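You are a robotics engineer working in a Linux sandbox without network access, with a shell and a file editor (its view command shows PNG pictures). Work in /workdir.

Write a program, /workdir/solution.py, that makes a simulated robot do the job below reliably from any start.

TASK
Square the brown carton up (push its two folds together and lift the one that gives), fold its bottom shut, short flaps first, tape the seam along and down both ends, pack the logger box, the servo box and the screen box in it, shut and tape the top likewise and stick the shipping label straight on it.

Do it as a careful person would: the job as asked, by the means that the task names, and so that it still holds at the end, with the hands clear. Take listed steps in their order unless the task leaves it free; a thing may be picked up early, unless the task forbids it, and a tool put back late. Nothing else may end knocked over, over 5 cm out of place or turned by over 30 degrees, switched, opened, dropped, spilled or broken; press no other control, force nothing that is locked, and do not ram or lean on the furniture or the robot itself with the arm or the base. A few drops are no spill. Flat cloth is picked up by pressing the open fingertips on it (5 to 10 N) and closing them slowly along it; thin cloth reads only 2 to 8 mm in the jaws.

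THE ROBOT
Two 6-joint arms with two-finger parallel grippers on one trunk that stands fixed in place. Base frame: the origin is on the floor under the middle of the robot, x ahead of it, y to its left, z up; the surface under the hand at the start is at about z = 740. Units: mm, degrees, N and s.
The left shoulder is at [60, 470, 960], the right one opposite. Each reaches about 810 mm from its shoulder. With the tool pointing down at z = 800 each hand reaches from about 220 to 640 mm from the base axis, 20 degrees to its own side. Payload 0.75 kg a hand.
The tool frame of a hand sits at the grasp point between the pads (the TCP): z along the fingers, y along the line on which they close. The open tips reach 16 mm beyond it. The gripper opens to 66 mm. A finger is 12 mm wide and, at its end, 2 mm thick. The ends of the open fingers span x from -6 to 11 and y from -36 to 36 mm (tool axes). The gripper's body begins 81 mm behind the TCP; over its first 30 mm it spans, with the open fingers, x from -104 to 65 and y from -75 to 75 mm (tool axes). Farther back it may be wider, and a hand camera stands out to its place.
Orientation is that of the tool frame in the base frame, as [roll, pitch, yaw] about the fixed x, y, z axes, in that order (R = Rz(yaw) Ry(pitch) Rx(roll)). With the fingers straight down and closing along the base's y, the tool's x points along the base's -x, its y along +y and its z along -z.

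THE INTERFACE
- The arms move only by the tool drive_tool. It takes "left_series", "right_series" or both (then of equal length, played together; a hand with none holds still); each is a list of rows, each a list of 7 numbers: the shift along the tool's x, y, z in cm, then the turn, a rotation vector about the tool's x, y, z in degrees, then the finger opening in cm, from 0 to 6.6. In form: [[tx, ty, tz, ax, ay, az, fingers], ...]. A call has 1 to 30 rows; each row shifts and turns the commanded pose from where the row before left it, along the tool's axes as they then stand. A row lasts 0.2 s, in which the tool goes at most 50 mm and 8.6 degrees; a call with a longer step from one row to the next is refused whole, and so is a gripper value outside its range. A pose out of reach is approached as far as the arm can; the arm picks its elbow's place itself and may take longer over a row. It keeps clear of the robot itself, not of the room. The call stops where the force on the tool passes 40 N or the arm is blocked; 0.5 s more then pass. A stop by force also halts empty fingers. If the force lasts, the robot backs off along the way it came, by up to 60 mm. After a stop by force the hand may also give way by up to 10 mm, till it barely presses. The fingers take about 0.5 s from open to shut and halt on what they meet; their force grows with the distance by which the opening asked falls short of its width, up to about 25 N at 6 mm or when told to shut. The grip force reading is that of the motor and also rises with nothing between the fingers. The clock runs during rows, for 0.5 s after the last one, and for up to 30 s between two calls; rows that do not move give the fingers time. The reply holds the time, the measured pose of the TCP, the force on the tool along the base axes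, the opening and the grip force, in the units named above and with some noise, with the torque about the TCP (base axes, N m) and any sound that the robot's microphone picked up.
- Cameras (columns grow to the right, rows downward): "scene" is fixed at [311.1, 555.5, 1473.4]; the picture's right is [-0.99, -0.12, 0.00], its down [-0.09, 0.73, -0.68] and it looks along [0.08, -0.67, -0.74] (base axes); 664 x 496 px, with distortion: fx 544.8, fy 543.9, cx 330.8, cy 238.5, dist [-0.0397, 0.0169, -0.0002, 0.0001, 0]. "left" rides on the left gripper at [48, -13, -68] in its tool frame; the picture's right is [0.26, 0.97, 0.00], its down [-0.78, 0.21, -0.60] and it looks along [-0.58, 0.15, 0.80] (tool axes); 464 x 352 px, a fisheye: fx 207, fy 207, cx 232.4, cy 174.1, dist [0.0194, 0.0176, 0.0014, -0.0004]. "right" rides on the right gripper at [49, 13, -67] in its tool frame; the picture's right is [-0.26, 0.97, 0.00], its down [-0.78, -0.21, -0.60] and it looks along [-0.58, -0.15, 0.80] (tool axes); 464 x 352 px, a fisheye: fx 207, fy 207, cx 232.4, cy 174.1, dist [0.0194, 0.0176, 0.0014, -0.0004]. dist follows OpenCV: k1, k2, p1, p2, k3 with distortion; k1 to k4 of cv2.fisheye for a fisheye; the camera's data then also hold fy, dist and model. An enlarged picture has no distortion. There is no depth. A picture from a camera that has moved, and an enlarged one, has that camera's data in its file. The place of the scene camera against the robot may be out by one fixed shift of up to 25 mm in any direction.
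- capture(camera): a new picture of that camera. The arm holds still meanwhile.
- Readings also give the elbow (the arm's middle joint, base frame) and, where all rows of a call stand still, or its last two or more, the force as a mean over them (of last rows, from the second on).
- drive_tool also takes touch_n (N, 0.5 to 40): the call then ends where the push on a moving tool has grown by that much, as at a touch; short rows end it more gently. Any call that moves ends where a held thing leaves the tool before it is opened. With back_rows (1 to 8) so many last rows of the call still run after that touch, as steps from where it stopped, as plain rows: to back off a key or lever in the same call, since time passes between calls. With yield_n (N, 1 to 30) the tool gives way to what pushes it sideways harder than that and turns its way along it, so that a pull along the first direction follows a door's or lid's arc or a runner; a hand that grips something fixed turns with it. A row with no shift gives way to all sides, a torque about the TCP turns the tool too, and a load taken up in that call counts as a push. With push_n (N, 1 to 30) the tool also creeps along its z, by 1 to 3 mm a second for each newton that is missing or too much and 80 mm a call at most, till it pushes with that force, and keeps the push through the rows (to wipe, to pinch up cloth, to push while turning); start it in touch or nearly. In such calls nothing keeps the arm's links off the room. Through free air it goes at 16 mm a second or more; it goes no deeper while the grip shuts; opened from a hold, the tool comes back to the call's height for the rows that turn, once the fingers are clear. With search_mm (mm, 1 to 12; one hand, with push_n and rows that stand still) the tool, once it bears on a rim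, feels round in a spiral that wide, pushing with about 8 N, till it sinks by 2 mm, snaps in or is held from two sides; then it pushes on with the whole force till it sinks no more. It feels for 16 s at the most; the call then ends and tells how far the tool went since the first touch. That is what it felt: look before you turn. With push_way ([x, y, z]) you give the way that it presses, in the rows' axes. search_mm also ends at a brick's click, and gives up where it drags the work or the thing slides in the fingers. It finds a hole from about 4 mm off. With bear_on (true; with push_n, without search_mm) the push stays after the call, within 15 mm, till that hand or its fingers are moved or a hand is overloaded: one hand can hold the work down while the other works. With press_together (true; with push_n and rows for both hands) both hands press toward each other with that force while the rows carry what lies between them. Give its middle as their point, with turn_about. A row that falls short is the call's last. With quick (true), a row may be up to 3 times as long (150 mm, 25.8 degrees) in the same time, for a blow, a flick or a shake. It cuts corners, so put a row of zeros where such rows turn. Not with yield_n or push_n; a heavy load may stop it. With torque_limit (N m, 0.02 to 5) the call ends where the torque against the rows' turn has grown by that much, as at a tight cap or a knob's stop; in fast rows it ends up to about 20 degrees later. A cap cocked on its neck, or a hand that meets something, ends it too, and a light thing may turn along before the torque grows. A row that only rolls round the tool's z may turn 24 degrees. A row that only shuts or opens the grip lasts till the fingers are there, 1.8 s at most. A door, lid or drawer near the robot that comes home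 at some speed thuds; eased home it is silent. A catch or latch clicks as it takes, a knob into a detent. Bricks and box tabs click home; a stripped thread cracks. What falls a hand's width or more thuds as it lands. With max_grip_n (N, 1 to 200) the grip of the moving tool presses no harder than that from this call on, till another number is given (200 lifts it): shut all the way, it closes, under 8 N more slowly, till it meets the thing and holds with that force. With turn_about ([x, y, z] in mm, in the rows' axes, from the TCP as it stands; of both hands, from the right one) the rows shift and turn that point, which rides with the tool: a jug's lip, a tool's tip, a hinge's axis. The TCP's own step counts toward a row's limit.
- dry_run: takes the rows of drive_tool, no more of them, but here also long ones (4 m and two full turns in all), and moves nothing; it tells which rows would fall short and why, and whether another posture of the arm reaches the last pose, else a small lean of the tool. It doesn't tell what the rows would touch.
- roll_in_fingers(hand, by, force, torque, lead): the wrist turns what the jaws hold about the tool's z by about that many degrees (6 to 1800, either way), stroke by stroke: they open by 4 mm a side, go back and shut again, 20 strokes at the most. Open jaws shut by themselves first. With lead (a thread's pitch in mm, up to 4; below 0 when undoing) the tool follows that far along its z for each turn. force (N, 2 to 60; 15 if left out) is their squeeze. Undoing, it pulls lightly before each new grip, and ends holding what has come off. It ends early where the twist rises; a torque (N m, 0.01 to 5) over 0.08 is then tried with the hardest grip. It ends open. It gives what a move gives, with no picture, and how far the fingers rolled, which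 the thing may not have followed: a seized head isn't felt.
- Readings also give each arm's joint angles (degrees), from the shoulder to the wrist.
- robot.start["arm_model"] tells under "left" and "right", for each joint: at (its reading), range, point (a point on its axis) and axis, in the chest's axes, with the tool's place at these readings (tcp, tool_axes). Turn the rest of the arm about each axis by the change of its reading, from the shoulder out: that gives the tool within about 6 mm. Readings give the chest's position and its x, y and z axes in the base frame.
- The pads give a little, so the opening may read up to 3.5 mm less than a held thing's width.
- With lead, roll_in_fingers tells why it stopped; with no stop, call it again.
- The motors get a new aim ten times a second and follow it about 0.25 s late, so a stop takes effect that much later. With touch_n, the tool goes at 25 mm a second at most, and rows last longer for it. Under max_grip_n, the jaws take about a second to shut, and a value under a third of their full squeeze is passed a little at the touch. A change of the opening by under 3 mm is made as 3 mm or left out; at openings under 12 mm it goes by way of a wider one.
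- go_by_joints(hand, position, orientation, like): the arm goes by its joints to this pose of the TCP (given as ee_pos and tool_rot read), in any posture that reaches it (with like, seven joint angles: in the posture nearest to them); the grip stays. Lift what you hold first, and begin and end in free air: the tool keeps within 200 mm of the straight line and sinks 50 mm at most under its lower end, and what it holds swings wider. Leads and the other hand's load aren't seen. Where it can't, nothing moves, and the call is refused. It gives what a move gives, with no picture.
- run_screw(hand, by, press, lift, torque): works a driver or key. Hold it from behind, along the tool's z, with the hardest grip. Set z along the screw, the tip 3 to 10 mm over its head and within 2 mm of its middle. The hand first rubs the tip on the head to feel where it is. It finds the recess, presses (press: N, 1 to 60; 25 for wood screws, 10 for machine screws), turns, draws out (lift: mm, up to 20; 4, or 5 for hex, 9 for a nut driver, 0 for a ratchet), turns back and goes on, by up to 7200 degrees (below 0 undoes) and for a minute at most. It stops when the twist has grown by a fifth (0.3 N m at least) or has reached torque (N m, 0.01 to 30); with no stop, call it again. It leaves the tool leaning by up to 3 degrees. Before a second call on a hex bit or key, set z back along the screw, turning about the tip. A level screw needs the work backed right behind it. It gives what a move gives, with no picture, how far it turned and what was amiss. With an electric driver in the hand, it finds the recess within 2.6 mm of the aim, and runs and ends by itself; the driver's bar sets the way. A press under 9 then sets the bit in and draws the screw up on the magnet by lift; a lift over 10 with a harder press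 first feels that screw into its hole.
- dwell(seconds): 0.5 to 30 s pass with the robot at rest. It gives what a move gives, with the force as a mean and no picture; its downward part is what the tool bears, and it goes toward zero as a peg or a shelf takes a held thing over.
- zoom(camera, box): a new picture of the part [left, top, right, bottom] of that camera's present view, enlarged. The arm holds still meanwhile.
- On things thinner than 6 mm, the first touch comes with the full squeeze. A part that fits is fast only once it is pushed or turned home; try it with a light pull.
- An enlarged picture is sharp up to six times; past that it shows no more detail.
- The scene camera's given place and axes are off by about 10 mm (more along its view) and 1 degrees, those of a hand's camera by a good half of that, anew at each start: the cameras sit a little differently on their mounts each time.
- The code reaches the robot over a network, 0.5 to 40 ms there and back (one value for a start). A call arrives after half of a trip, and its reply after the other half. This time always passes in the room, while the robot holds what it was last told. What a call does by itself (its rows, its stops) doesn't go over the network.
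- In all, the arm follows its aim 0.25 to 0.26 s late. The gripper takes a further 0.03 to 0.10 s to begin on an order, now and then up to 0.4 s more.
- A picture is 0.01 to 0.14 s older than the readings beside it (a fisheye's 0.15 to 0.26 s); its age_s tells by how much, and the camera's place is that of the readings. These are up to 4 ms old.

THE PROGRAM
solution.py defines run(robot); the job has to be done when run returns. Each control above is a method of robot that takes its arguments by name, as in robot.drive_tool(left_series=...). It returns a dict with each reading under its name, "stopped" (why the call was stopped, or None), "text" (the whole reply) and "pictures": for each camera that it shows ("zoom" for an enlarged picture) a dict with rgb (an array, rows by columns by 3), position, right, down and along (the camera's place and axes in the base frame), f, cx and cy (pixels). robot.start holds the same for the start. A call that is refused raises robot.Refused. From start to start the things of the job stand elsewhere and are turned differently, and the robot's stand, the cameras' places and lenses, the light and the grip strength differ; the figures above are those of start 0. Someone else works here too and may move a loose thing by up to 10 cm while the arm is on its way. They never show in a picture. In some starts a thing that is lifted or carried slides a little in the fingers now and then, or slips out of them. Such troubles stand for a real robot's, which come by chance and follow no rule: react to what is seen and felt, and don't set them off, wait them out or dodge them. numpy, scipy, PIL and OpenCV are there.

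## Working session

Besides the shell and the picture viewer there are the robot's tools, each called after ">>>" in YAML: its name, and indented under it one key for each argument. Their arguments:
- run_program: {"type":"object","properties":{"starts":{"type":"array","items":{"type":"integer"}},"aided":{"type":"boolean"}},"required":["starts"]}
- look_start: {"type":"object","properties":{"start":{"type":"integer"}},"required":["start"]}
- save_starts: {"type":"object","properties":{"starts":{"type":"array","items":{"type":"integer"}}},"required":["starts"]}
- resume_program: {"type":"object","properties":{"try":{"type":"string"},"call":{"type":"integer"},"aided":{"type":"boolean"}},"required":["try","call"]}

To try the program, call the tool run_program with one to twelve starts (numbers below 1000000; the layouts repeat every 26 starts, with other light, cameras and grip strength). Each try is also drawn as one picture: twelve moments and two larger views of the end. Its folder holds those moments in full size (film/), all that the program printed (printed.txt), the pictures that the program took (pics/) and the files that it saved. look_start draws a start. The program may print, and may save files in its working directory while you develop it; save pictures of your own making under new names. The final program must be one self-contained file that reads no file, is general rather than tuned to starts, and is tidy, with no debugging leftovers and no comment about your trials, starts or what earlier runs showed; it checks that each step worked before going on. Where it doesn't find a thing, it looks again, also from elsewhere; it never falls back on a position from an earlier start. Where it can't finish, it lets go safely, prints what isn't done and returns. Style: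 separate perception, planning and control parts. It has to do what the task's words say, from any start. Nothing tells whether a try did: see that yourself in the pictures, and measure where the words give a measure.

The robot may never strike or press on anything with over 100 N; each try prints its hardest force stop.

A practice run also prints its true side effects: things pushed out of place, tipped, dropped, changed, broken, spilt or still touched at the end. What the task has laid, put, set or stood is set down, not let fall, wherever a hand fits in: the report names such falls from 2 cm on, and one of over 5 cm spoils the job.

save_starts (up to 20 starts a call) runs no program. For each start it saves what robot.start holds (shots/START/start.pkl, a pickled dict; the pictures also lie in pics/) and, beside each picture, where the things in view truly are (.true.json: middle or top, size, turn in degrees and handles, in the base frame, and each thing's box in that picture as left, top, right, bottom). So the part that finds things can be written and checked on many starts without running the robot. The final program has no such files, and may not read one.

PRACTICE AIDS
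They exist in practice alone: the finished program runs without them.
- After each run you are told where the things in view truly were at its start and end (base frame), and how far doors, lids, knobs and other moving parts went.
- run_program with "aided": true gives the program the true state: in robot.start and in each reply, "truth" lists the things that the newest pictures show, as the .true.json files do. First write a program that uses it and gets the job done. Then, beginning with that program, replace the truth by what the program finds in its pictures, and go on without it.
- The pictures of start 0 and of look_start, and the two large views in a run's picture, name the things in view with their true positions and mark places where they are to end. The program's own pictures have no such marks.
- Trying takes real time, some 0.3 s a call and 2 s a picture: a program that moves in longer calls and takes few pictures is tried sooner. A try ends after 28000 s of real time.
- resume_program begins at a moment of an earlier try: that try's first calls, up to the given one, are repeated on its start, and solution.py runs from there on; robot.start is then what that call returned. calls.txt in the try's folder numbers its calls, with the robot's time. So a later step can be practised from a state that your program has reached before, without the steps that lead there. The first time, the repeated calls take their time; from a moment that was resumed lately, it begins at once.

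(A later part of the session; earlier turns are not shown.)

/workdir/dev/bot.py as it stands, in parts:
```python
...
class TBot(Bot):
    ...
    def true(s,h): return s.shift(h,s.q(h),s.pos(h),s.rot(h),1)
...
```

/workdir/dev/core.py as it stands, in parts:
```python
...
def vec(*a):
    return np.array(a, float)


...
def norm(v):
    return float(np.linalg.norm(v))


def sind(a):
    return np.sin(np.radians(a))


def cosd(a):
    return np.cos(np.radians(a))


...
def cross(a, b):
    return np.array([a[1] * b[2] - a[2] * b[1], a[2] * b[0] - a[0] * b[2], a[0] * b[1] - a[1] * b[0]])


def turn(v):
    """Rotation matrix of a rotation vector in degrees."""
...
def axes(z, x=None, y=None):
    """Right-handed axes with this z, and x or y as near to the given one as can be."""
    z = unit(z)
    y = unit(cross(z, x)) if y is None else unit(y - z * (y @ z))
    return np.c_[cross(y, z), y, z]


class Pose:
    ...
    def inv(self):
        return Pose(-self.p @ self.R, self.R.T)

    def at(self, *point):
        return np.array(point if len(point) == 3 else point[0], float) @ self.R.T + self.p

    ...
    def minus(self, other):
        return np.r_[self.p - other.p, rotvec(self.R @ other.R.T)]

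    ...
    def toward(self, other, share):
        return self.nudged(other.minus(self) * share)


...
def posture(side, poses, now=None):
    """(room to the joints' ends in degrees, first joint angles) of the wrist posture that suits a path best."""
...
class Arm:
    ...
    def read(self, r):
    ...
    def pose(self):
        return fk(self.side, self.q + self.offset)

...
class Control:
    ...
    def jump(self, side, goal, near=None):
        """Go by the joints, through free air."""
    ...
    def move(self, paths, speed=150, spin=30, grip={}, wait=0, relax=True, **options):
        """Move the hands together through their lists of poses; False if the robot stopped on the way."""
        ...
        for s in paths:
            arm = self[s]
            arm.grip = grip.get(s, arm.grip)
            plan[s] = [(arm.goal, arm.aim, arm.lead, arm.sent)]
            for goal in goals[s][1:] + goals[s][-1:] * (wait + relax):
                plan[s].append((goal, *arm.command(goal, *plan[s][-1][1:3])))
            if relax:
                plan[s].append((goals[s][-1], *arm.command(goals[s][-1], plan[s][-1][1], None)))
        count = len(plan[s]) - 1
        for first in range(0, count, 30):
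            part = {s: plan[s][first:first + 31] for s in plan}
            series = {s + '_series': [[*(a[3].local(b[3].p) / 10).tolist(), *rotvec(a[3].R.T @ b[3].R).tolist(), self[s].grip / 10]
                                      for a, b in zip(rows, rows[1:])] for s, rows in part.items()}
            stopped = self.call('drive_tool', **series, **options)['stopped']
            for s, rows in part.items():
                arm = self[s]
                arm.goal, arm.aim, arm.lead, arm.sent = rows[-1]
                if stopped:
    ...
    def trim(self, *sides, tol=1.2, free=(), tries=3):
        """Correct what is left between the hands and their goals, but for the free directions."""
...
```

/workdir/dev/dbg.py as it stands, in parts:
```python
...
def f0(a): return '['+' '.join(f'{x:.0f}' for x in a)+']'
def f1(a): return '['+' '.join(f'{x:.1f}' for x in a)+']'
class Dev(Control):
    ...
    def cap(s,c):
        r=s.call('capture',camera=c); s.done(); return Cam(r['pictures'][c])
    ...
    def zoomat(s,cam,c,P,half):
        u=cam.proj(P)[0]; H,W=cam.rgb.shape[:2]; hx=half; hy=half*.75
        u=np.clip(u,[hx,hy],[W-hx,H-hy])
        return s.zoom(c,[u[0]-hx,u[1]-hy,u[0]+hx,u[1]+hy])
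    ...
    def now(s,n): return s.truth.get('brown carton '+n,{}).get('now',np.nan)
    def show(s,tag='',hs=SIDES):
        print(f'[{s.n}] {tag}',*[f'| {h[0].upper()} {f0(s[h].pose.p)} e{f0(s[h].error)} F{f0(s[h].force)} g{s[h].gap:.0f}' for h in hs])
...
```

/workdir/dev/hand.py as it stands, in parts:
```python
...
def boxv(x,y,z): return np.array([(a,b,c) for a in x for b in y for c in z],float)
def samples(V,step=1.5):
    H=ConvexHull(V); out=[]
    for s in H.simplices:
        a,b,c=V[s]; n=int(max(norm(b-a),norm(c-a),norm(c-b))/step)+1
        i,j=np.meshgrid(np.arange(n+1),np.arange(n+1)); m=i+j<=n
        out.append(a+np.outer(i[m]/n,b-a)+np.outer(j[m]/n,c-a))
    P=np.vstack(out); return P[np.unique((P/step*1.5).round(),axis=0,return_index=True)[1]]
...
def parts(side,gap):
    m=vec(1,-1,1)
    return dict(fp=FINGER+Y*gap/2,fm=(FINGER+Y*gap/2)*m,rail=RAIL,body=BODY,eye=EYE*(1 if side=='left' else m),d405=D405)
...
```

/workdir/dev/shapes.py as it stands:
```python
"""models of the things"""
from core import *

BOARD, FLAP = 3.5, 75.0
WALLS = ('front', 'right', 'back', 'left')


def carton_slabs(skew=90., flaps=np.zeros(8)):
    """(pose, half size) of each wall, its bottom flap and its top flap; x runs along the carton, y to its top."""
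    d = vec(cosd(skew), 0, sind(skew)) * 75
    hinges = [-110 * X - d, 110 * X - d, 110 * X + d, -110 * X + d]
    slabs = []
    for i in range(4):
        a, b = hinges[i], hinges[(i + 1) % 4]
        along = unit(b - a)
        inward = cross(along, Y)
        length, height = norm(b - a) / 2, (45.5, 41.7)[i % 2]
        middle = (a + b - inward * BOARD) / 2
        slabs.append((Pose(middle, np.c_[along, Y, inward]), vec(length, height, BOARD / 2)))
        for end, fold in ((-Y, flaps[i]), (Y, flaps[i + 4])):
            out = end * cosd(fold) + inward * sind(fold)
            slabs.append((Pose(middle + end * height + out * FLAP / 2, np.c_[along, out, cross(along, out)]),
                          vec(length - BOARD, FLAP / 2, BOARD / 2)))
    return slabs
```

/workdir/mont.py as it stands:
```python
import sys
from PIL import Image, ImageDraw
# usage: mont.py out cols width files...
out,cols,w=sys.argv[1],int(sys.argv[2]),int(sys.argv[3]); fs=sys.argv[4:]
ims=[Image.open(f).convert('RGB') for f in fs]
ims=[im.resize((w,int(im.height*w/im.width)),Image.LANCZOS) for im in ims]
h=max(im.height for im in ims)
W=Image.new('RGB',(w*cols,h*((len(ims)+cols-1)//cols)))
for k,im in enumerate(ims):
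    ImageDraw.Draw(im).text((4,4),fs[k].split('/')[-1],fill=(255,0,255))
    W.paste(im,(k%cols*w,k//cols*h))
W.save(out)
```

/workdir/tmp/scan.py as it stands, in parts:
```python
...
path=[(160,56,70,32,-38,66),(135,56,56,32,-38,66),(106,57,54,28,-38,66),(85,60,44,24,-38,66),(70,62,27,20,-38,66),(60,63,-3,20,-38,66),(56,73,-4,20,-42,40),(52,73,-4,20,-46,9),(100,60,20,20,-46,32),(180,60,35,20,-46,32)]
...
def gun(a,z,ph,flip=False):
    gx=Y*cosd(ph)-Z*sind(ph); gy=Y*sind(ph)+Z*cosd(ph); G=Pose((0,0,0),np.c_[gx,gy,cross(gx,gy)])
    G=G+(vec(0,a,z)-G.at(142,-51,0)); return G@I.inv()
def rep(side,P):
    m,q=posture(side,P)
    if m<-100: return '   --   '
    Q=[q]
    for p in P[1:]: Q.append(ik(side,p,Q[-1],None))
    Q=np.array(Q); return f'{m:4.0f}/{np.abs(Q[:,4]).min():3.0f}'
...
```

```bash
cd /workdir && cat runs/020_start0/solution.py; cat runs/020_start0/printed.txt | cut -c1-220; cat runs/019_start0/printed.txt | cut -c1-200; python -c "
import json;t=json.load(open('shots/0/pics/000_scene.true.json'))['things']
for x in t:
    if 'gun' in x['name'] or x['name'] in('shipping label','brown carton','brown carton inside','label feeder'): print(x)"
```

```text
import sys; sys.path.insert(0,'/workdir/dev')
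from dbg import *
def run(robot):
    c=Dev(robot,0); L,R=c['left'],c['right']
    c.jump('left',Pose((330,300,1000),axes(-Z,y=Y)))
    I=Pose((-42,20,24),np.c_[vec(-cosd(36.5),0,sind(36.5)),Y,vec(-sind(36.5),0,-cosd(36.5))]); c.mem['I']=I
    R.load=(.33,I.at(25,-5,0))
    def hand(p,lean=0): return Pose(p,turn(-Y*lean)@np.c_[-Z,X,-Y])@Pose((142,-51,0)).inv()@I.inv()
    def sh(t):
        G=R.pose@I; print(f"[{c.n}] {t} roller{f0(G.at(142,-51,0))} e{f1(R.error)} F{f0(R.force)} M{f0(R.moment*100)} g{R.gap}",end=''); c.gun()
    def pic(half=70):
        sc=c.cap('scene'); c.zoomat(sc,'scene',(R.pose@I).at(120,-20,0),half)
    c.move(dict(right=[hand((480,-180,900)),hand((470,-180,780))]),speed=100); pic(); sh('above'); c.trim('right')
    for z in (760,752,746,740):
        c.move(dict(right=hand((470,-180,z))),speed=30); sh(z)
    pic()
    for x in (460,450):
        c.move(dict(right=hand((x,-180,740))),speed=30); sh(x)
    pic()
    for z in (755,770,790,820):
        c.move(dict(right=hand((450,-180,z))),speed=30); sh(z)
    pic()
resumed; match 0.17 call 16
[20] above roller[467 -182 775] e[0.2 -1.1 -5.9 -0.2 0.9 -0.2] F[2 1 -6] M[9 12 -1] g21.9     gun  c[522 -181 917] y159.0 t90 in hand: c[-41 22 24] h[33 3 -32]
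[24] 760 roller[470 -180 760] e[-0.9 -0.2 -0.0 0.1 -0.1 -0.0] F[1 0 -7] M[2 6 -12] g21.9     gun  c[522 -179 903] y45.0 t90 in hand: c[-41 22 24] h[34 4 -32]
[25] 752 roller[471 -180 753] e[0.1 0.3 0.6 0.0 -0.2 0.1] F[7 2 -4] M[6 15 9] g21.9     gun  c[523 -179 895] y40.0 t90 in hand: c[-41 22 24] h[34 4 -32]
[26] 746 roller[472 -178 751] e[1.1 0.0 5.3 0.5 -0.3 -0.4] F[-0 1 -4] M[5 0 -29] g21.9     gun  c[524 -179 894] y53.0 t91 in hand: c[-41 22 24] h[34 3 -31]
[27] 740 roller[473 -176 751] e[2.4 0.0 11.1 1.1 -0.1 -0.9] F[4 1 1] M[13 35 -2] g21.9     gun  c[525 -179 894] y74.0 t91 in hand: c[-41 22 24] h[34 4 -31]
[30] 460 roller[466 -178 751] e[3.4 -1.6 11.2 0.9 -0.7 -0.6] F[5 1 1] M[1 20 -5] g21.9     gun  c[516 -181 894] y7.0 t90 in hand: c[-41 21 24] h[34 3 -31]
[31] 450 roller[456 -178 751] e[3.6 -0.8 11.2 0.7 -0.8 -0.8] F[5 1 1] M[-9 33 26] g21.9     gun  c[506 -181 894] y-11.0 t90 in hand: c[-42 21 23] h[34 4 -31]
[34] 755 roller[451 -181 756] e[0.6 -1.2 1.0 -0.1 -0.2 -0.0] F[6 2 -5] M[-3 19 23] g21.9     gun  c[503 -182 899] y-77.0 t89 in hand: c[-42 21 23] h[34 4 -31]
[35] 770 roller[449 -181 771] e[-0.7 -1.4 1.0 -0.0 -0.0 -0.2] F[-1 -1 -5] M[6 19 11] g21.9     gun  c[502 -182 914] y-89.0 t89 in hand: c[-41 22 23] h[34 4 -31]
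[36] 790 roller[452 -181 791] e[0.7 -0.9 1.6 -0.0 -0.3 0.0] F[5 1 -5] M[15 16 0] g21.9     gun  c[503 -181 935] y-73.0 t89 in hand: c[-41 21 23] h[34 4 -31]
[37] 820 roller[450 -180 821] e[-0.1 -0.7 1.0 0.0 -0.0 -0.1] F[2 -0 -6] M[7 23 23] g21.9     gun  c[502 -181 964] y-91.0 t89 in hand: c[-41 21 23] h[35 4 -32]
[5] at | R [416 -520 764] e[-1 0 -1 0 0 0] F[-1 0 -3] g44
[7] shut | R [416 -521 765] e[-1 -1 -0 -0 0 0] F[-4 1 1] g22
24.6
     gun  c[458 -501 769] y3.0 t0 in hand: c[-43 18 -4] h[50 1 -4]
[9] up | R [416 -521 910] e[-1 -1 -5 -0 1 -0] F[8 -3 -5] g22
[-10.  24.  -3.] [-14. -34. -12.]
     gun  c[460 -500 886] y4.0 t37 in hand: c[-45 19 23] h[30 0 -32]
[ 19.4  16.2 112.9 102.5  75.1  49.2]
[13] upright | R [412 -145 1035] e[-1 1 -7 -1 1 0] F[2 1 -5] g22
[-24.   7.  -5.]
     gun  c[434 -122 993] y91.0 t126 in hand: c[-41 22 24] h[33 4 -32]
     gun  c[434 -122 993] y91.0 t126 in hand: c[-42 22 24] h[33 4 -32]
{'name': 'brown carton', 'centre': [324.0, -44.0, 742.0], 'size': [220.0, 91.0, 4.0], 'yaw': -94.0, 'tilt': 0, 'foot_top_z': [740.0, 743.0], 'box': [335, 308, 393, 321]}
{'name': 'brown carton inside', 'top': [284.0, -41.0, 818.0], 'size': [208.0, 138.0], 'yaw': -94.0}
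{'name': 'shipping label', 'centre': [539.0, -321.0, 815.0], 'size': [76.0, 114.0, 0.0], 'yaw': -87.0, 'tilt': 0, 'foot_top_z': [814.0, 816.0], 'box': [249, 112, 310, 137]}
{'name': 'label feeder', 'centre': [565.0, -320.0, 777.0], 'size': [120.0, 118.0, 75.0], 'yaw': -87.0, 'tilt': 0, 'foot_top_z': [740.0, 815.0], 'box': [233, 106, 299, 172]}
{'name': 'red tape gun', 'centre': [458.0, -501.0, 769.0], 'size': [307.0, 125.0, 58.0], 'yaw': 3.0, 'tilt': 0, 'foot_top_z': [740.0, 798.0], 'handles': [[366.0, -523.0, 769.0]], 'box': [267, 69, 390, 120]}
```

View /workdir/runs/049_start0/film.png

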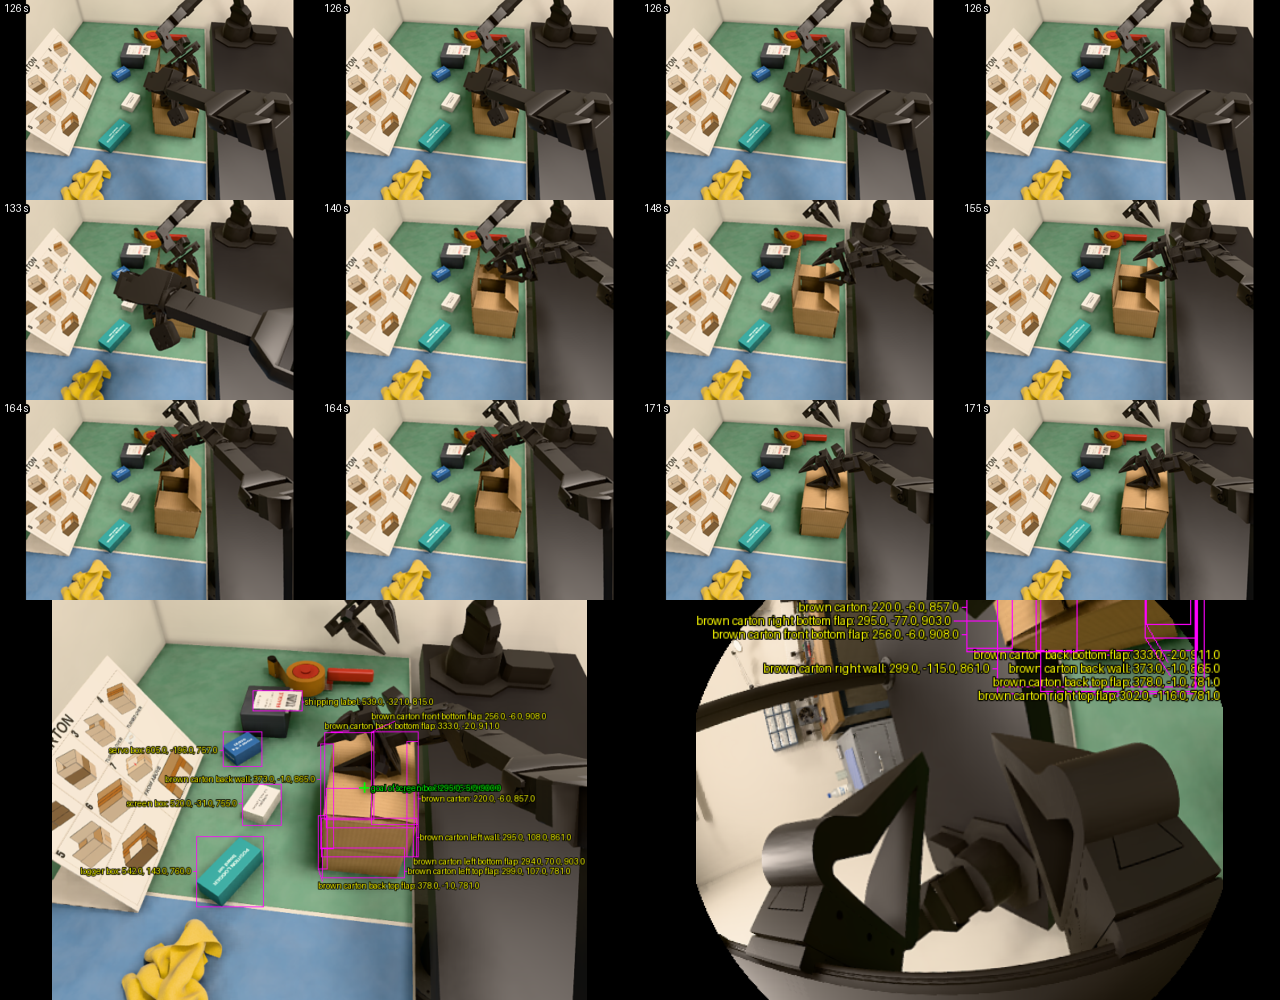

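```bash
cd /workdir && cat >> dev/hand.py <<'E'
from scipy.spatial import cKDTree
def cyl(c,r,z): return np.array([(c[0]+r*cosd(a),c[1]+r*sind(a),k) for a in range(0,360,15) for k in z])
GUN=dict(roll=samples(cyl((38,7.5),55,(-25,25)),3),handle=samples(boxv((-153,-23),(-27,-7),(-20,20)),3),roller=samples(cyl((142,-51),11.5,(-25,25)),2),
  blade=samples(boxv((122,132),(-38,-30),(-25,25)),2),plate=samples(np.array([(a,b,k) for a,b in((-40,-25),(-40,35),(70,35),(147,-46),(140,-57),(60,-25)) for k in(-29,-26)],float),3))
def cloud(side,pose,gap): return {k:pose.at(v) for k,v in parts(side,gap).items()}
def apart(A,B):
    return min((round(float(cKDTree(a).query(b[::3])[0].min())),k,l) for k,a in A.items() for l,b in B.items())
E
cat > tmp/scan4.py <<'E'
import sys; sys.path.insert(0,'tmp')
from scan import *
import hand as HM
def hold(x,a,e,gap=66):
    Rm=axes(X*cosd(e)-Z*sind(e),x=Y); return Pose(vec(x,a,2)-Rm@vec(0,-(gap/2+2),16),Rm)
box=dict(box=HM.samples(HM.boxv((-78,78),(-113.5,113.5),(-90,2)),3))
T=Pose((297,-4,906))
for a,z,ph in ((135,-45,35),(135,-45,45),(125,-45,35),(125,-45,45),(125,-45,55),(125,0,45),(110,13,35),(110,13,45),(110,13,55),(80,13,45),(80,13,35),(50,13,45),(-125,-45,45),(-125,-45,70),(-125,-45,90)):
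    P=gun(a,z,ph); A=HM.cloud('right',P,22); G=P@I; A.update({k:G.at(v) for k,v in HM.GUN.items()})
    o=[HM.apart(A,HM.cloud('left',hold(*h),g)) for h,g in(((30,-60,26),66),((30,-90,26),66),((-45,-20,26,0),0))]
    A.pop('roller'); print(a,z,ph,rep('right',[T@P]),*o,HM.apart(A,box))
E
python tmp/scan4.py
```

```text
135 -45 35   26/ 99 (0, 'fm', 'fp') (0, 'fm', 'fp') (52, 'plate', 'fp') (1, 'plate', 'box')
135 -45 45   21/104 (0, 'fm', 'fp') (11, 'rail', 'fp') (70, 'plate', 'fp') (1, 'plate', 'box')
125 -45 35   26/ 99 (0, 'fm', 'fp') (0, 'fm', 'fp') (47, 'roll', 'fp') (0, 'plate', 'box')
125 -45 45   21/103 (0, 'fm', 'fp') (8, 'rail', 'fp') (63, 'roll', 'fp') (0, 'plate', 'box')
125 -45 55    --    (30, 'rail', 'fp') (35, 'rail', 'fp') (79, 'roll', 'fp') (0, 'plate', 'box')
125 0 45   17/107 (20, 'fm', 'rail') (38, 'fm', 'rail') (74, 'plate', 'rail') (3, 'plate', 'box')
110 13 35   22/103 (0, 'fm', 'rail') (8, 'fm', 'rail') (62, 'plate', 'rail') (8, 'plate', 'box')
110 13 45   17/108 (21, 'fm', 'rail') (37, 'fm', 'rail') (72, 'plate', 'rail') (9, 'plate', 'box')
110 13 55    --    (54, 'fm', 'rail') (67, 'rail', 'rail') (86, 'plate', 'rail') (9, 'plate', 'box')
80 13 45   17/108 (6, 'fm', 'rail') (21, 'fm', 'rail') (62, 'plate', 'fp') (9, 'plate', 'box')
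80 13 35   20/104 (0, 'fm', 'fp') (0, 'fm', 'rail') (54, 'plate', 'fp') (8, 'plate', 'box')
50 13 45   16/109 (0, 'handle', 'rail') (6, 'fm', 'rail') (45, 'plate', 'fp') (9, 'plate', 'box')
-125 -45 45   13/112 (21, 'plate', 'd405') (0, 'roll', 'fp') (82, 'roll', 'fp') (3, 'plate', 'box')
-125 -45 70    8/117 (0, 'plate', 'fm') (0, 'plate', 'fm') (48, 'roll', 'fp') (1, 'blade', 'box')
-125 -45 90   -4/129 (0, 'fp', 'rail') (0, 'fm', 'rail') (23, 'roll', 'fp') (1, 'plate', 'box')
```

```bash
cd /workdir && cat > solution.py <<'E'
import sys; sys.path.insert(0,'/workdir/dev')
from dbg import *
I=Pose((-42,21,24),np.c_[(-cosd(36.5),0,sind(36.5)),Y,(-sind(36.5),0,-cosd(36.5))])
def run(robot):
    c=Dev(robot,0); L,R=c['left'],c['right']; T=c.mem['T']
    nw=lambda:f"long {c.now('front bottom flap')}/{c.now('back bottom flap')} sw {c.now('back top flap')} {c.now('left wall')} {f0(c.T('brown carton back wall')['centre'])}"
    def hold(x,a,z,e=26,gap=66):
        Rm=axes(X*cosd(e)-Z*sind(e),x=Y); return T@Pose(vec(x,a,z+2)-Rm@vec(0,-(gap/2+2),16),Rm)
    def gun(a,z,ph):
        gx=Y*cosd(ph)-Z*sind(ph); gy=Y*sind(ph)+Z*cosd(ph); G=Pose((0,0,0),np.c_[gx,gy,cross(gx,gy)])
        return T@(G+(vec(0,a,z)-G.at(142,-51,0)))@I.inv()
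    t=c.T('red tape gun'); G=Pose(t['centre'],turn(Z*t['yaw'])); H=Pose((-42,-17,-4),axes(-Z,y=Y))
    c.jump('right',G@H+Z*150,vec(0,0,0,0,90,0)); c.move(dict(right=G@H+Z*50),grip=dict(right=44)); c.trim('right')
    c.move(dict(right=G@H),speed=50); c.trim('right'); c.move(dict(right=None),grip=dict(right=0),wait=4)
    R.load=(.33,I.at(25,-5,0)); c.move(dict(right=R.goal+Z*150),speed=50); c.cap('scene'); c.gun()
    L.push=(0*Z,Z); L.fix[:]=0; L.goal=L.pose; c.move(dict(left=L.goal+Z*70),speed=60)
    B=c.box(); c.mem['T']=T=Pose(B.at(0,-45.5,0),axes(Z,x=B.R[:,2]))
    c.move(dict(left=[hold(32,-85,70),hold(32,-85,58)])); c.trim('left')
    for z in (45,30,15,0):
        L.push=(-Z*np.interp(z,[0,45],[14,6]),vec(0,-43,0)); c.move(dict(left=hold(32,-85,z)),speed=50,relax=False); print(z,nw(),f0(L.force),f1(L.error))
    B=c.box(); c.mem['T']=T=Pose(B.at(0,-45.5,0),axes(Z,x=B.R[:,2]))
    P=[R.goal+Z*120,gun(-20,130,20),gun(105,60,40),gun(105,25,45)]; print(posture('right',P,R.q),R.q)
    c.move(dict(right=P),speed=120); c.trim('right'); c.cap('scene'); c.gun(); c.show()
    def pic():
        sc=c.cap('scene'); c.zoomat(sc,'scene',T.at(0,20,0),90)
    R.push=(-Z*8,I.at(142,-51,0)); c.move(dict(right=gun(105,13.5,45)),speed=30,relax=False); c.show('down'); print(nw()); pic()
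    c.move(dict(right=gun(85,13.5,45)),speed=30,relax=False); c.show('roll'); print(nw()); pic(); print(c.reply['text'][-600:]); print([k for k in c.truth])
E
```

```text
(no output)
```

>>> resume_program:
  try: "049_start0"
  call: 153
  aided: true

```text
refused: call: 1 to 145 in that try
```

>>> resume_program:
  try: "049_start0"
  call: 145
  aided: true

```text
start 0: the program crashed; ended at 187 s after 10 calls; force stops 0; side effects: parcel back bottom is still touched; parcel gun is still touched; parcel front bottom is still touched; picture: runs/050_start0/film.png
truly, at the start (base frame, mm): brown carton middle [324.0, -44.0, 742.0], turned -94.0 degrees; logger box middle [542.0, 143.0, 760.0], turned -27.0 degrees; brown carton inside top [284.0, -41.0, 818.0], turned -94.0 degrees; servo box middle [605.0, -196.0, 757.0], turned 141.0 degrees; screen box middle [520.0, -31.0, 755.0], turned 75.0 degrees; shipping label middle [539.0, -321.0, 815.0], turned -87.0 degrees; brown carton back top flap middle [396.0, -200.0, 751.0], turned to 0.0 degrees (shut 90.0, open 0.0); brown carton back wall middle [312.0, -194.0, 751.0], turned to 178.0 degrees (shut 90.0, open 0.0); brown carton back bottom flap middle [229.0, -187.0, 751.0], turned to 0.0 degrees (shut 90.0, open 0.0); brown carton front top flap middle [407.0, -51.0, 742.0], turned to 0.0 degrees (shut 90.0, open 0.0); label feeder middle [565.0, -320.0, 777.0], turned -87.0 degrees; brown carton left top flap middle [406.0, -15.0, 748.0], turned to 0.0 degrees (shut 90.0, open 0.0); brown carton left wall middle [327.0, -9.0, 748.0], turned to 2.0 degrees (shut 90.0, open 0.0); brown carton front bottom flap middle [240.0, -38.0, 742.0], turned to 0.0 degrees (shut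 90.0, open 0.0); brown carton left bottom flap middle [247.0, -3.0, 748.0], turned to 0.0 degrees (shut 90.0, open 0.0); red tape gun middle [458.0, -501.0, 769.0], turned 3.0 degrees
truly, at the end (base frame, mm): brown carton middle [221.0, -6.0, 857.0], turned -89.0 degrees; logger box middle [542.0, 143.0, 760.0], turned -27.0 degrees; brown carton inside top [296.0, -5.0, 900.0], turned -89.0 degrees; servo box middle [605.0, -196.0, 757.0], turned 141.0 degrees; screen box middle [520.0, -31.0, 755.0], turned 75.0 degrees; shipping label middle [539.0, -321.0, 815.0], turned -87.0 degrees; brown carton back bottom flap middle [334.0, 0.0, 909.0], turned to 87.3 degrees (shut 90.0, open 0.0); red tape gun middle [460.0, -499.0, 888.0], turned 4.0 degrees; brown carton back wall middle [374.0, 1.0, 863.0], turned to 88.4 degrees (shut 90.0, open 0.0); brown carton left bottom flap middle [296.0, 71.0, 902.0], turned to 89.6 degrees (shut 90.0, open 0.0); brown carton right bottom flap middle [296.0, -77.0, 902.0], turned to 89.5 degrees (shut 90.0, open 0.0); brown carton front bottom flap middle [257.0, -6.0, 907.0], turned to 86.0 degrees (shut 90.0, open 0.0); brown carton left wall middle [296.0, 109.0, 860.0], turned to 91.6 degrees (shut 90.0, open 0.0); brown carton right wall middle [299.0, -115.0, 860.0], turned to 91.6 degrees (shut 90.0, open 0.0); brown carton back top flap middle [378.0, 1.0, 779.0], turned to -1.3 degrees (shut 90.0, open 0.0); brown carton left top flap middle [299.0, 108.0, 780.0], turned to 1.3 degrees (shut 90.0, open 0.0)
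truly, parts that move: brown carton back top flap turns from 90 (shut) to 0 (open) degrees: 0 at the start, -3.8 to 7 on the way, -1.3 at the end; brown carton back wall turns from 90 (shut) to 0 (open) degrees: 178 at the start, 88.4 to 178 on the way, 88.4 at the end; brown carton back bottom flap turns from 90 (shut) to 0 (open) degrees: 0 at the start, -0.6 to 87.3 on the way, 87.3 at the end; brown carton front top flap turns from 90 (shut) to 0 (open) degrees: 0 at the start, -4 to 0 on the way, -0.5 at the end; brown carton left top flap turns from 90 (shut) to 0 (open) degrees: 0 at the start, 0 to 1.3 on the way, 1.3 at the end; brown carton left wall turns from 90 (shut) to 0 (open) degrees: 2 at the start, 2 to 91.6 on the way, 91.6 at the end; brown carton front bottom flap turns from 90 (shut) to 0 (open) degrees: 0 at the start, 0 to 89.4 on the way, 86 at the end; brown carton left bottom flap turns from 90 (shut) to 0 (open) degrees: 0 at the start, 0 to 94.3 on the way, 89.6 at the end
resumed; match 0.06 call 153
     gun  c[460 -499 888] y4.0 t38 in hand: c[-44 18 25] h[31 1 -32]
Traceback (most recent call last):
  File "solution.py", line 16, in run
    L.push=(0*Z,Z); L.fix[:]=0; L.goal=L.pose; c.move(dict(left=L.goal+Z*70),speed=60)
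                                               ~~~~~~^^^^^^^^^^^^^^^^^^^^^^^^^^^^^^^^^
  File "/workdir/dev/core.py", line 296, in move
    stopped = self.call('drive_tool', **series, **options)['stopped']
              ~~~~~~~~~^^^^^^^^^^^^^^^^^^^^^^^^^^^^^^^^^^^
  File "/workdir/dev/dbg.py", line 31, in call
    s.n+=1; r=super().call(name,**k); s.upd(r)
              ~~~~~~~~~~~~^^^^^^^^^^
  File "/workdir/dev/core.py", line 246, in call
    reply = getattr(self.robot, name)(**args)
Refused: row 1 steps farther than a row can; nothing moved
```

```bash
cd /workdir && python - <<'E'
s=open('dev/core.py').read()
old=s[s.index("        count = len(plan[s]) - 1"):s.index("        for first in range(0, count, 30):")]
new='''        for i in reversed(range(1, len(plan[s]))):
            steps = [rows[i][3].minus(rows[i - 1][3]) for rows in plan.values()]
            n = int(max(max(norm(d[:3]) / 45, norm(d[3:]) / 8) for d in steps)) + 1
            for rows in plan.values():
                rows[i:i] = [(*rows[i][:3], rows[i - 1][3].toward(rows[i][3], k / n)) for k in range(1, n)]
        count = len(plan[s]) - 1
'''
open('dev/core.py','w').write(s.replace(old,new))
E
tail -3 runs/050_start0/calls.txt | cut -c1-150
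python - <<'E'
s=open('/workdir/solution.py').read()
a=s.index("    t=c.T('red tape gun')"); b=s.index("    L.push=(0*Z,Z)")
open('/workdir/solution.py','w').write(s[:a]+s[b:])
E
```

```text
152 182.9 s drive_tool
153 186.8 s drive_tool
154 186.8 s capture
```

>>> resume_program:
  try: "050_start0"
  call: 154
  aided: true

```text
start 0: the program ran to its end; ended at 209 s after 21 calls; force stops 0; side effects: parcel back bottom is still touched; parcel gun is still touched; parcel front bottom is still touched; picture: runs/051_start0/film.png
truly, at the start (base frame, mm): brown carton middle [324.0, -44.0, 742.0], turned -94.0 degrees; logger box middle [542.0, 143.0, 760.0], turned -27.0 degrees; brown carton inside top [284.0, -41.0, 818.0], turned -94.0 degrees; servo box middle [605.0, -196.0, 757.0], turned 141.0 degrees; screen box middle [520.0, -31.0, 755.0], turned 75.0 degrees; shipping label middle [539.0, -321.0, 815.0], turned -87.0 degrees; brown carton back top flap middle [396.0, -200.0, 751.0], turned to 0.0 degrees (shut 90.0, open 0.0); brown carton back wall middle [312.0, -194.0, 751.0], turned to 178.0 degrees (shut 90.0, open 0.0); brown carton back bottom flap middle [229.0, -187.0, 751.0], turned to 0.0 degrees (shut 90.0, open 0.0); brown carton front top flap middle [407.0, -51.0, 742.0], turned to 0.0 degrees (shut 90.0, open 0.0); label feeder middle [565.0, -320.0, 777.0], turned -87.0 degrees; brown carton left top flap middle [406.0, -15.0, 748.0], turned to 0.0 degrees (shut 90.0, open 0.0); brown carton left wall middle [327.0, -9.0, 748.0], turned to 2.0 degrees (shut 90.0, open 0.0); brown carton front bottom flap middle [240.0, -38.0, 742.0], turned to 0.0 degrees (shut 90.0, open 0.0); brown carton left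 bottom flap middle [247.0, -3.0, 748.0], turned to 0.0 degrees (shut 90.0, open 0.0); red tape gun middle [458.0, -501.0, 769.0], turned 3.0 degrees
truly, at the end (base frame, mm): brown carton middle [245.0, -6.0, 861.0], turned -89.0 degrees; logger box middle [542.0, 143.0, 760.0], turned -27.0 degrees; brown carton inside top [322.0, -5.0, 901.0], turned -89.0 degrees; servo box middle [605.0, -196.0, 757.0], turned 141.0 degrees; screen box middle [520.0, -31.0, 755.0], turned 75.0 degrees; shipping label middle [539.0, -321.0, 815.0], turned -87.0 degrees; brown carton right bottom flap middle [323.0, -78.0, 903.0], turned to 90.0 degrees (shut 90.0, open 0.0); red tape gun middle [336.0, 9.0, 1055.0], turned 67.0 degrees; brown carton right wall middle [324.0, -117.0, 861.0], turned to 90.0 degrees (shut 90.0, open 0.0); brown carton back bottom flap middle [360.0, -4.0, 907.0], turned to 90.3 degrees (shut 90.0, open 0.0); brown carton front bottom flap middle [283.0, -5.0, 907.0], turned to 89.9 degrees (shut 90.0, open 0.0); brown carton back wall middle [399.0, -3.0, 861.0], turned to 90.0 degrees (shut 90.0, open 0.0); brown carton left bottom flap middle [321.0, 69.0, 903.0], turned to 90.0 degrees (shut 90.0, open 0.0); brown carton right top flap middle [324.0, -117.0, 781.0], turned to -1.4 degrees (shut 90.0, open 0.0); brown carton back top flap middle [395.0, -3.0, 778.0], turned to 5.3 degrees (shut 90.0, open 0.0); brown carton front top flap middle [248.0, -6.0, 778.0], turned to 4.2 degrees (shut 90.0, open 0.0)
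truly, parts that move: brown carton back top flap turns from 90 (shut) to 0 (open) degrees: 0 at the start, -1.3 to 5.5 on the way, 5.3 at the end; brown carton back wall turns from 90 (shut) to 0 (open) degrees: 178 at the start, 88.4 to 178 on the way, 90 at the end; brown carton back bottom flap turns from 90 (shut) to 0 (open) degrees: 0 at the start, 0 to 90.3 on the way, 90.3 at the end; brown carton front top flap turns from 90 (shut) to 0 (open) degrees: 0 at the start, 0 to 6.8 on the way, 4.2 at the end; brown carton left top flap turns from 90 (shut) to 0 (open) degrees: 0 at the start, 0 to 1.3 on the way, 1.3 at the end; brown carton left wall turns from 90 (shut) to 0 (open) degrees: 2 at the start, 2 to 91.6 on the way, 89.9 at the end; brown carton front bottom flap turns from 90 (shut) to 0 (open) degrees: 0 at the start, 0 to 89.9 on the way, 89.9 at the end; brown carton left bottom flap turns from 90 (shut) to 0 (open) degrees: 0 at the start, 0 to 90 on the way, 90 at the end
resumed; match 0.06 call 162
     box [313 -5 861] u[0.02, -1.0, 0.0] v[0.0, -0.0, -1.0] th90 bot(f,r,b,l) 48 87 50 87 top - - -0 1 res 1.0
45 long 48.3/49.8 sw 0.2 90.0 [391 -4 862] [-1 -0 10] [0.7 -1.8 3.2 0.2 -0.3 0.0]
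30 long 67.9/68.4 sw 2.6 89.9 [395 -4 861] [-2 -3 9] [-3.4 -2.5 -2.7 0.2 0.1 -0.0]
15 long 83.4/83.5 sw 2.6 89.9 [395 -4 861] [-1 -5 10] [-4.6 -2.8 -7.3 0.2 0.5 -0.3]
0 long 89.4/90.3 sw 3.4 89.9 [396 -4 861] [-1 -8 16] [-4.1 -2.6 -0.4 0.4 -0.3 -0.7]
     box [319 -5 861] u[0.02, -1.0, -0.0] v[0.0, 0.0, -1.0] th90 bot(f,r,b,l) 89 90 90 90 top 6 -1 3 - res 1.1
(np.float64(4.268224016336488), array([ -8. ,   0.3,  94.5,   0. ,  85.2, -11. ])) [ -7.9   7.  110.4   0.3  62.  -15.6]
     gun  c[336 27 1065] y66.0 t78 in hand: c[-49 13 8] h[40 4 -25]
[177]  | L [347 -91 946] e[-1 -2 -1 0 -0 -0] F[-1 -2 15] g63 | R [313 -13 1087] e[0 0 -0 -0 0 -0] F[-11 -9 -10] g23
[178] down | L [347 -91 946] e[-1 -2 -1 0 -1 -0] F[-0 -1 15] g63 | R [314 -14 1074] e[1 -1 -2 -1 -0 -1] F[22 19 4] g22
long 89.9/90.3 sw 5.4 89.9 [399 -3 861]
[181] roll | L [347 -91 946] e[-1 -2 -1 0 -1 -0] F[-2 -1 15] g63 | R [313 -33 1073] e[-0 1 -3 -1 -0 -0] F[21 19 2] g22
long 89.9/90.3 sw 5.3 89.9 [399 -3 861]

left_joint angles: [79.6, 54.7, 0.0, 45.7, -67.3, 77.2, 9.6]
left_elbow: [110.2, 195.0, 1084.9]
right_ee_pos: [314.5, -28.8, 1071.6]
right_tool_rot: [120.1, -31.3, -134.1]
right_contact_force: [21.4, 18.9, 2.4]
right_moment: [0.19, 0.11, 0.31]
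right_finger_gap: 21.8
right_grasp_force: 25.4
right_joint angles: [40.8, 43.3, 0.0, 43.0, 64.2, 111.4, 28.9]
right_elbow: [248.0, -307.0, 1138.0]
right joints allow a turn about the tool's z of: [140.0, -200.0]
chest position: [-0.3, -0.1, 959.9]
chest axes: [[1.0, 0.0, 0.0002], [0.0, 1.0, 0.0], [-0.0002, 0.0, 1.0]]
stops so far: 5, the hardest at 40 N
['brown carton', 'logger box', 'brown carton inside', 'servo box', 'screen box', 'shipping label', 'brown carton back top flap', 'brown carton back wall', 'brown carton back bottom flap', 'brown carton front top flap', 'label feeder', 'brown carton left top flap', 'brown carton left wall', 'brown carton front bottom flap', 'brown carton left bottom flap', 'red tape gun', 'yellow cloth', 'brown carton right wall', 'brown carton right top flap', 'brown carton right bottom flap']
```

```bash
cd /workdir && ls runs/051_start0/pics && python mont.py tmp/m.png 2 640 runs/051_start0/pics/*zoom.png $(ls runs/051_start0/pics/*scene.png | tail -3 | head -2)
```

```text
191_scene.json
191_scene.png
193_scene.json
193_scene.png
202_scene.json
202_scene.png
206_scene.json
206_scene.png
208_scene.json
208_scene.png
209_zoom.json
209_zoom.png
211_scene.json
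211_scene.png
212_zoom.json
212_zoom.png
```

View /workdir/tmp/m.png

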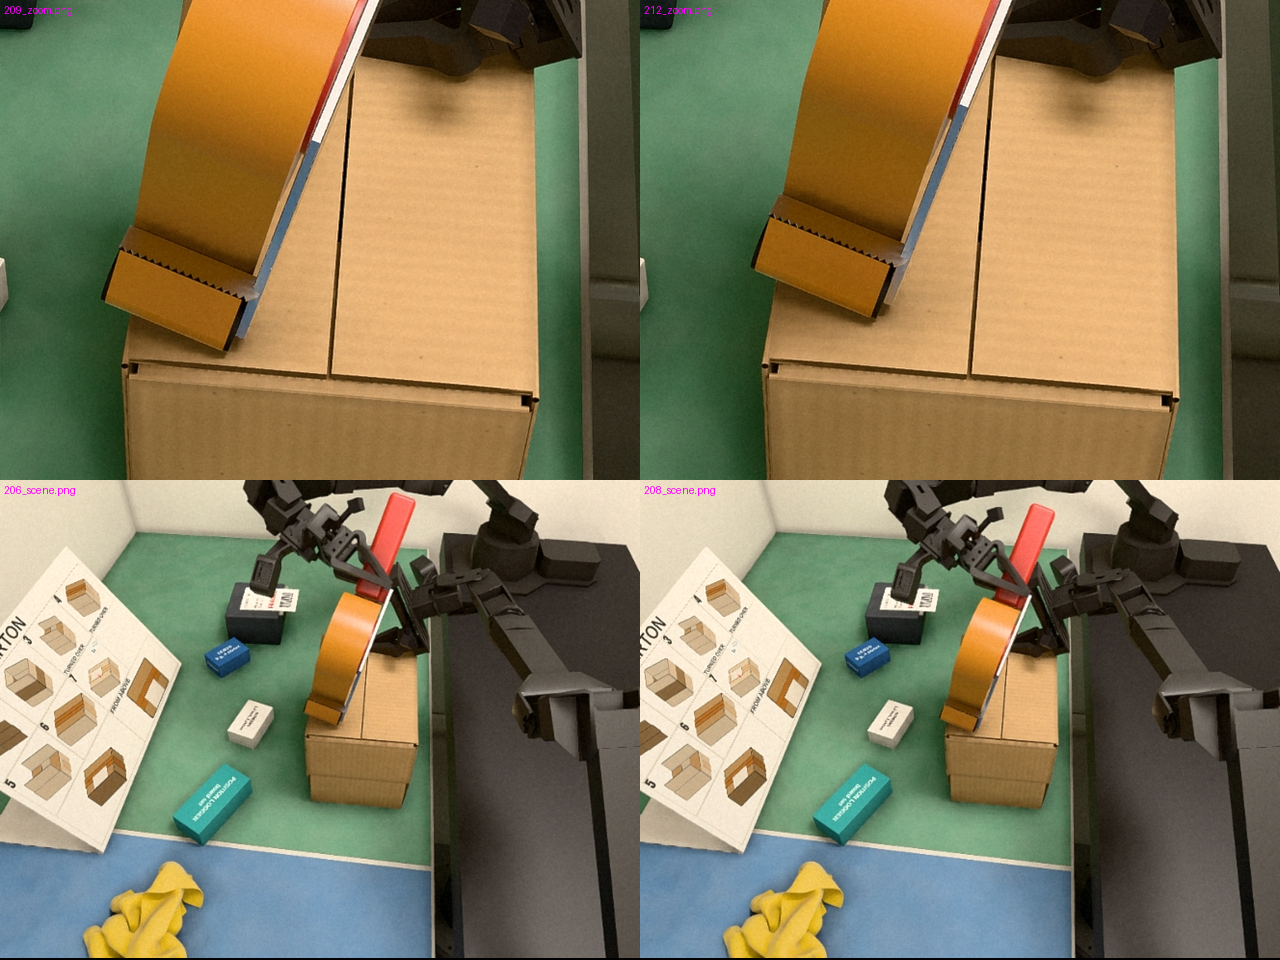

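```bash
cd /workdir && cat > tmp/scan5.py <<'E'
import sys; sys.path.insert(0,'tmp')
from scan import *
import hand as HM
np.set_printoptions(precision=0,suppress=True)
def hold(x,a,e,gap=66):
    Rm=axes(X*cosd(e)-Z*sind(e),x=Y); return Pose(vec(x,a,2)-Rm@vec(0,-(gap/2+2),16),Rm)
T=Pose((319,-5,906)); Lc=HM.cloud('left',T@hold(32,-85,26),66)
g0=Pose((416,-521,1035),turn(3*Z)@axes(-Z,y=Y))
for P in ([g0,T@gun(-20,130,20),T@gun(105,60,40),T@gun(105,25,45)],[g0,g0+vec(20,60,60),T@gun(20,140,10)+X*90,T@gun(105,70,30)+X*40,T@gun(105,25,45)]):
  print(posture('right',[a.toward(b,k/5) for a,b in zip(P,P[1:]) for k in range(5)],vec(-8,0,94,0,85,-11)))
  for a,b in zip(P,P[1:]):
    o=[]
    for k in range(5):
        p=a.toward(b,k/5); A=HM.cloud('right',p,22); G=p@I; A.update({k:G.at(v) for k,v in HM.GUN.items()}); o.append(HM.apart(A,Lc))
    print(*o)
E
python tmp/scan5.py; grep -n "" runs/051_start0/calls.txt | sed -n '155,176p' | cut -c1-60 | tr '\n' ';'
```

```text
(np.float64(5.28790880241009), array([ -8.,   0.,  95.,   0.,  85., -11.]))
(294, 'rail', 'd405') (221, 'roll', 'd405') (145, 'roll', 'd405') (84, 'roll', 'fp') (0, 'plate', 'fp')
(1, 'plate', 'rail') (1, 'plate', 'rail') (3, 'roll', 'rail') (19, 'roll', 'rail') (41, 'fm', 'rail')
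(51, 'fm', 'rail') (49, 'fm', 'rail') (46, 'fm', 'rail') (44, 'fm', 'rail') (42, 'fm', 'rail')
(np.float64(2.0976761739621557), array([ -8.,   0.,  95.,   0.,  85., -11.]))
(294, 'rail', 'd405') (291, 'rail', 'd405') (287, 'plate', 'd405') (280, 'plate', 'd405') (274, 'plate', 'd405')
(269, 'plate', 'd405') (215, 'roll', 'd405') (155, 'roll', 'fp') (98, 'plate', 'fp') (48, 'plate', 'fp')
(63, 'plate', 'fp') (54, 'roll', 'fp') (46, 'roll', 'fp') (43, 'roll', 'fp') (45, 'plate', 'rail')
(46, 'fm', 'rail') (43, 'fm', 'rail') (41, 'fm', 'rail') (40, 'fm', 'rail') (40, 'fm', 'rail')
155:155 189.2 s drive_tool;156:156 189.2 s capture;157:157 191.2 s drive_tool;158:158 192.3 s drive_tool;159:159 193.4 s drive_tool;160:160 194.5 s drive_tool;161:161 195.4 s drive_tool;162:162 196.3 s drive_tool;163:163 197.2 s drive_tool;164:164 198.1 s drive_tool;165:165 198.1 s capture;166:166 204.7 s drive_tool;167:167 205.4 s drive_tool;168:168 206.5 s drive_tool;169:169 206.5 s capture;170:170 207.4 s drive_tool;171:171 207.4 s capture;172:172 207.4 s zoom;173:173 208.8 s drive_tool;174:174 208.8 s capture;175:175 208.8 s zoom;
```

```bash
cd /workdir && cat > solution.py <<'E'
import sys; sys.path.insert(0,'/workdir/dev')
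from dbg import *
I=Pose((-42,21,24),np.c_[(-cosd(36.5),0,sind(36.5)),Y,(-sind(36.5),0,-cosd(36.5))])
def run(robot):
    c=Dev(robot,0); L,R=c['left'],c['right']
    B=c.box(); c.mem['T']=T=Pose(B.at(0,-45.5,0),axes(Z,x=B.R[:,2]))
    nw=lambda:f"long {c.now('front bottom flap')}/{c.now('back bottom flap')} sw {c.now('back top flap')} {c.now('left wall')} {f0(c.T('brown carton back wall')['centre'])}"
    def hold(x,a,z,e=26,gap=66):
        Rm=axes(X*cosd(e)-Z*sind(e),x=Y); return T@Pose(vec(x,a,z+2)-Rm@vec(0,-(gap/2+2),16),Rm)
    def gun(a,z,ph):
        gx=Y*cosd(ph)-Z*sind(ph); gy=Y*sind(ph)+Z*cosd(ph); G=Pose((0,0,0),np.c_[gx,gy,cross(gx,gy)])
        return T@(G+(vec(0,a,z)-G.at(142,-51,0)))@I.inv()
    P=[R.goal+Z*120,R.goal+vec(20,60,180),gun(20,140,10)+X*90,gun(105,70,30)+X*40,gun(105,25,45)]
    c.move(dict(right=P),speed=120); c.trim('right'); c.cap('scene'); c.gun(); c.show()
    def pic():
        sc=c.cap('scene'); c.zoomat(sc,'scene',T.at(0,20,0),90); c.gun()
    R.push=(-Z*8,I.at(142,-51,0)); c.move(dict(right=gun(105,13.5,45)),speed=30,relax=False); c.show('down'); print(nw()); pic()
    c.move(dict(right=gun(75,13.5,45)),speed=30,relax=False); c.show('roll'); print(nw()); pic()
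    L.push=(0*Z,Z); c.move(dict(left=[hold(32,-85,15),hold(-45,-85,20)]),speed=80); print(nw())
    c.move(dict(left=[hold(-45,-20,20,gap=0)]),grip=dict(left=0)); L.push=(-10*Z,16*Z); c.move(dict(left=hold(-45,-20,0,gap=0)),speed=30,relax=False); c.show('side'); print(nw())
    for a in (30,-30,-90):
        c.move(dict(right=gun(a,13.5,45)),speed=40,relax=False); c.show('roll'); print(nw()); pic()
    print([k for k in c.truth if 'carton' not in k])
E
```

```text
(no output)
```

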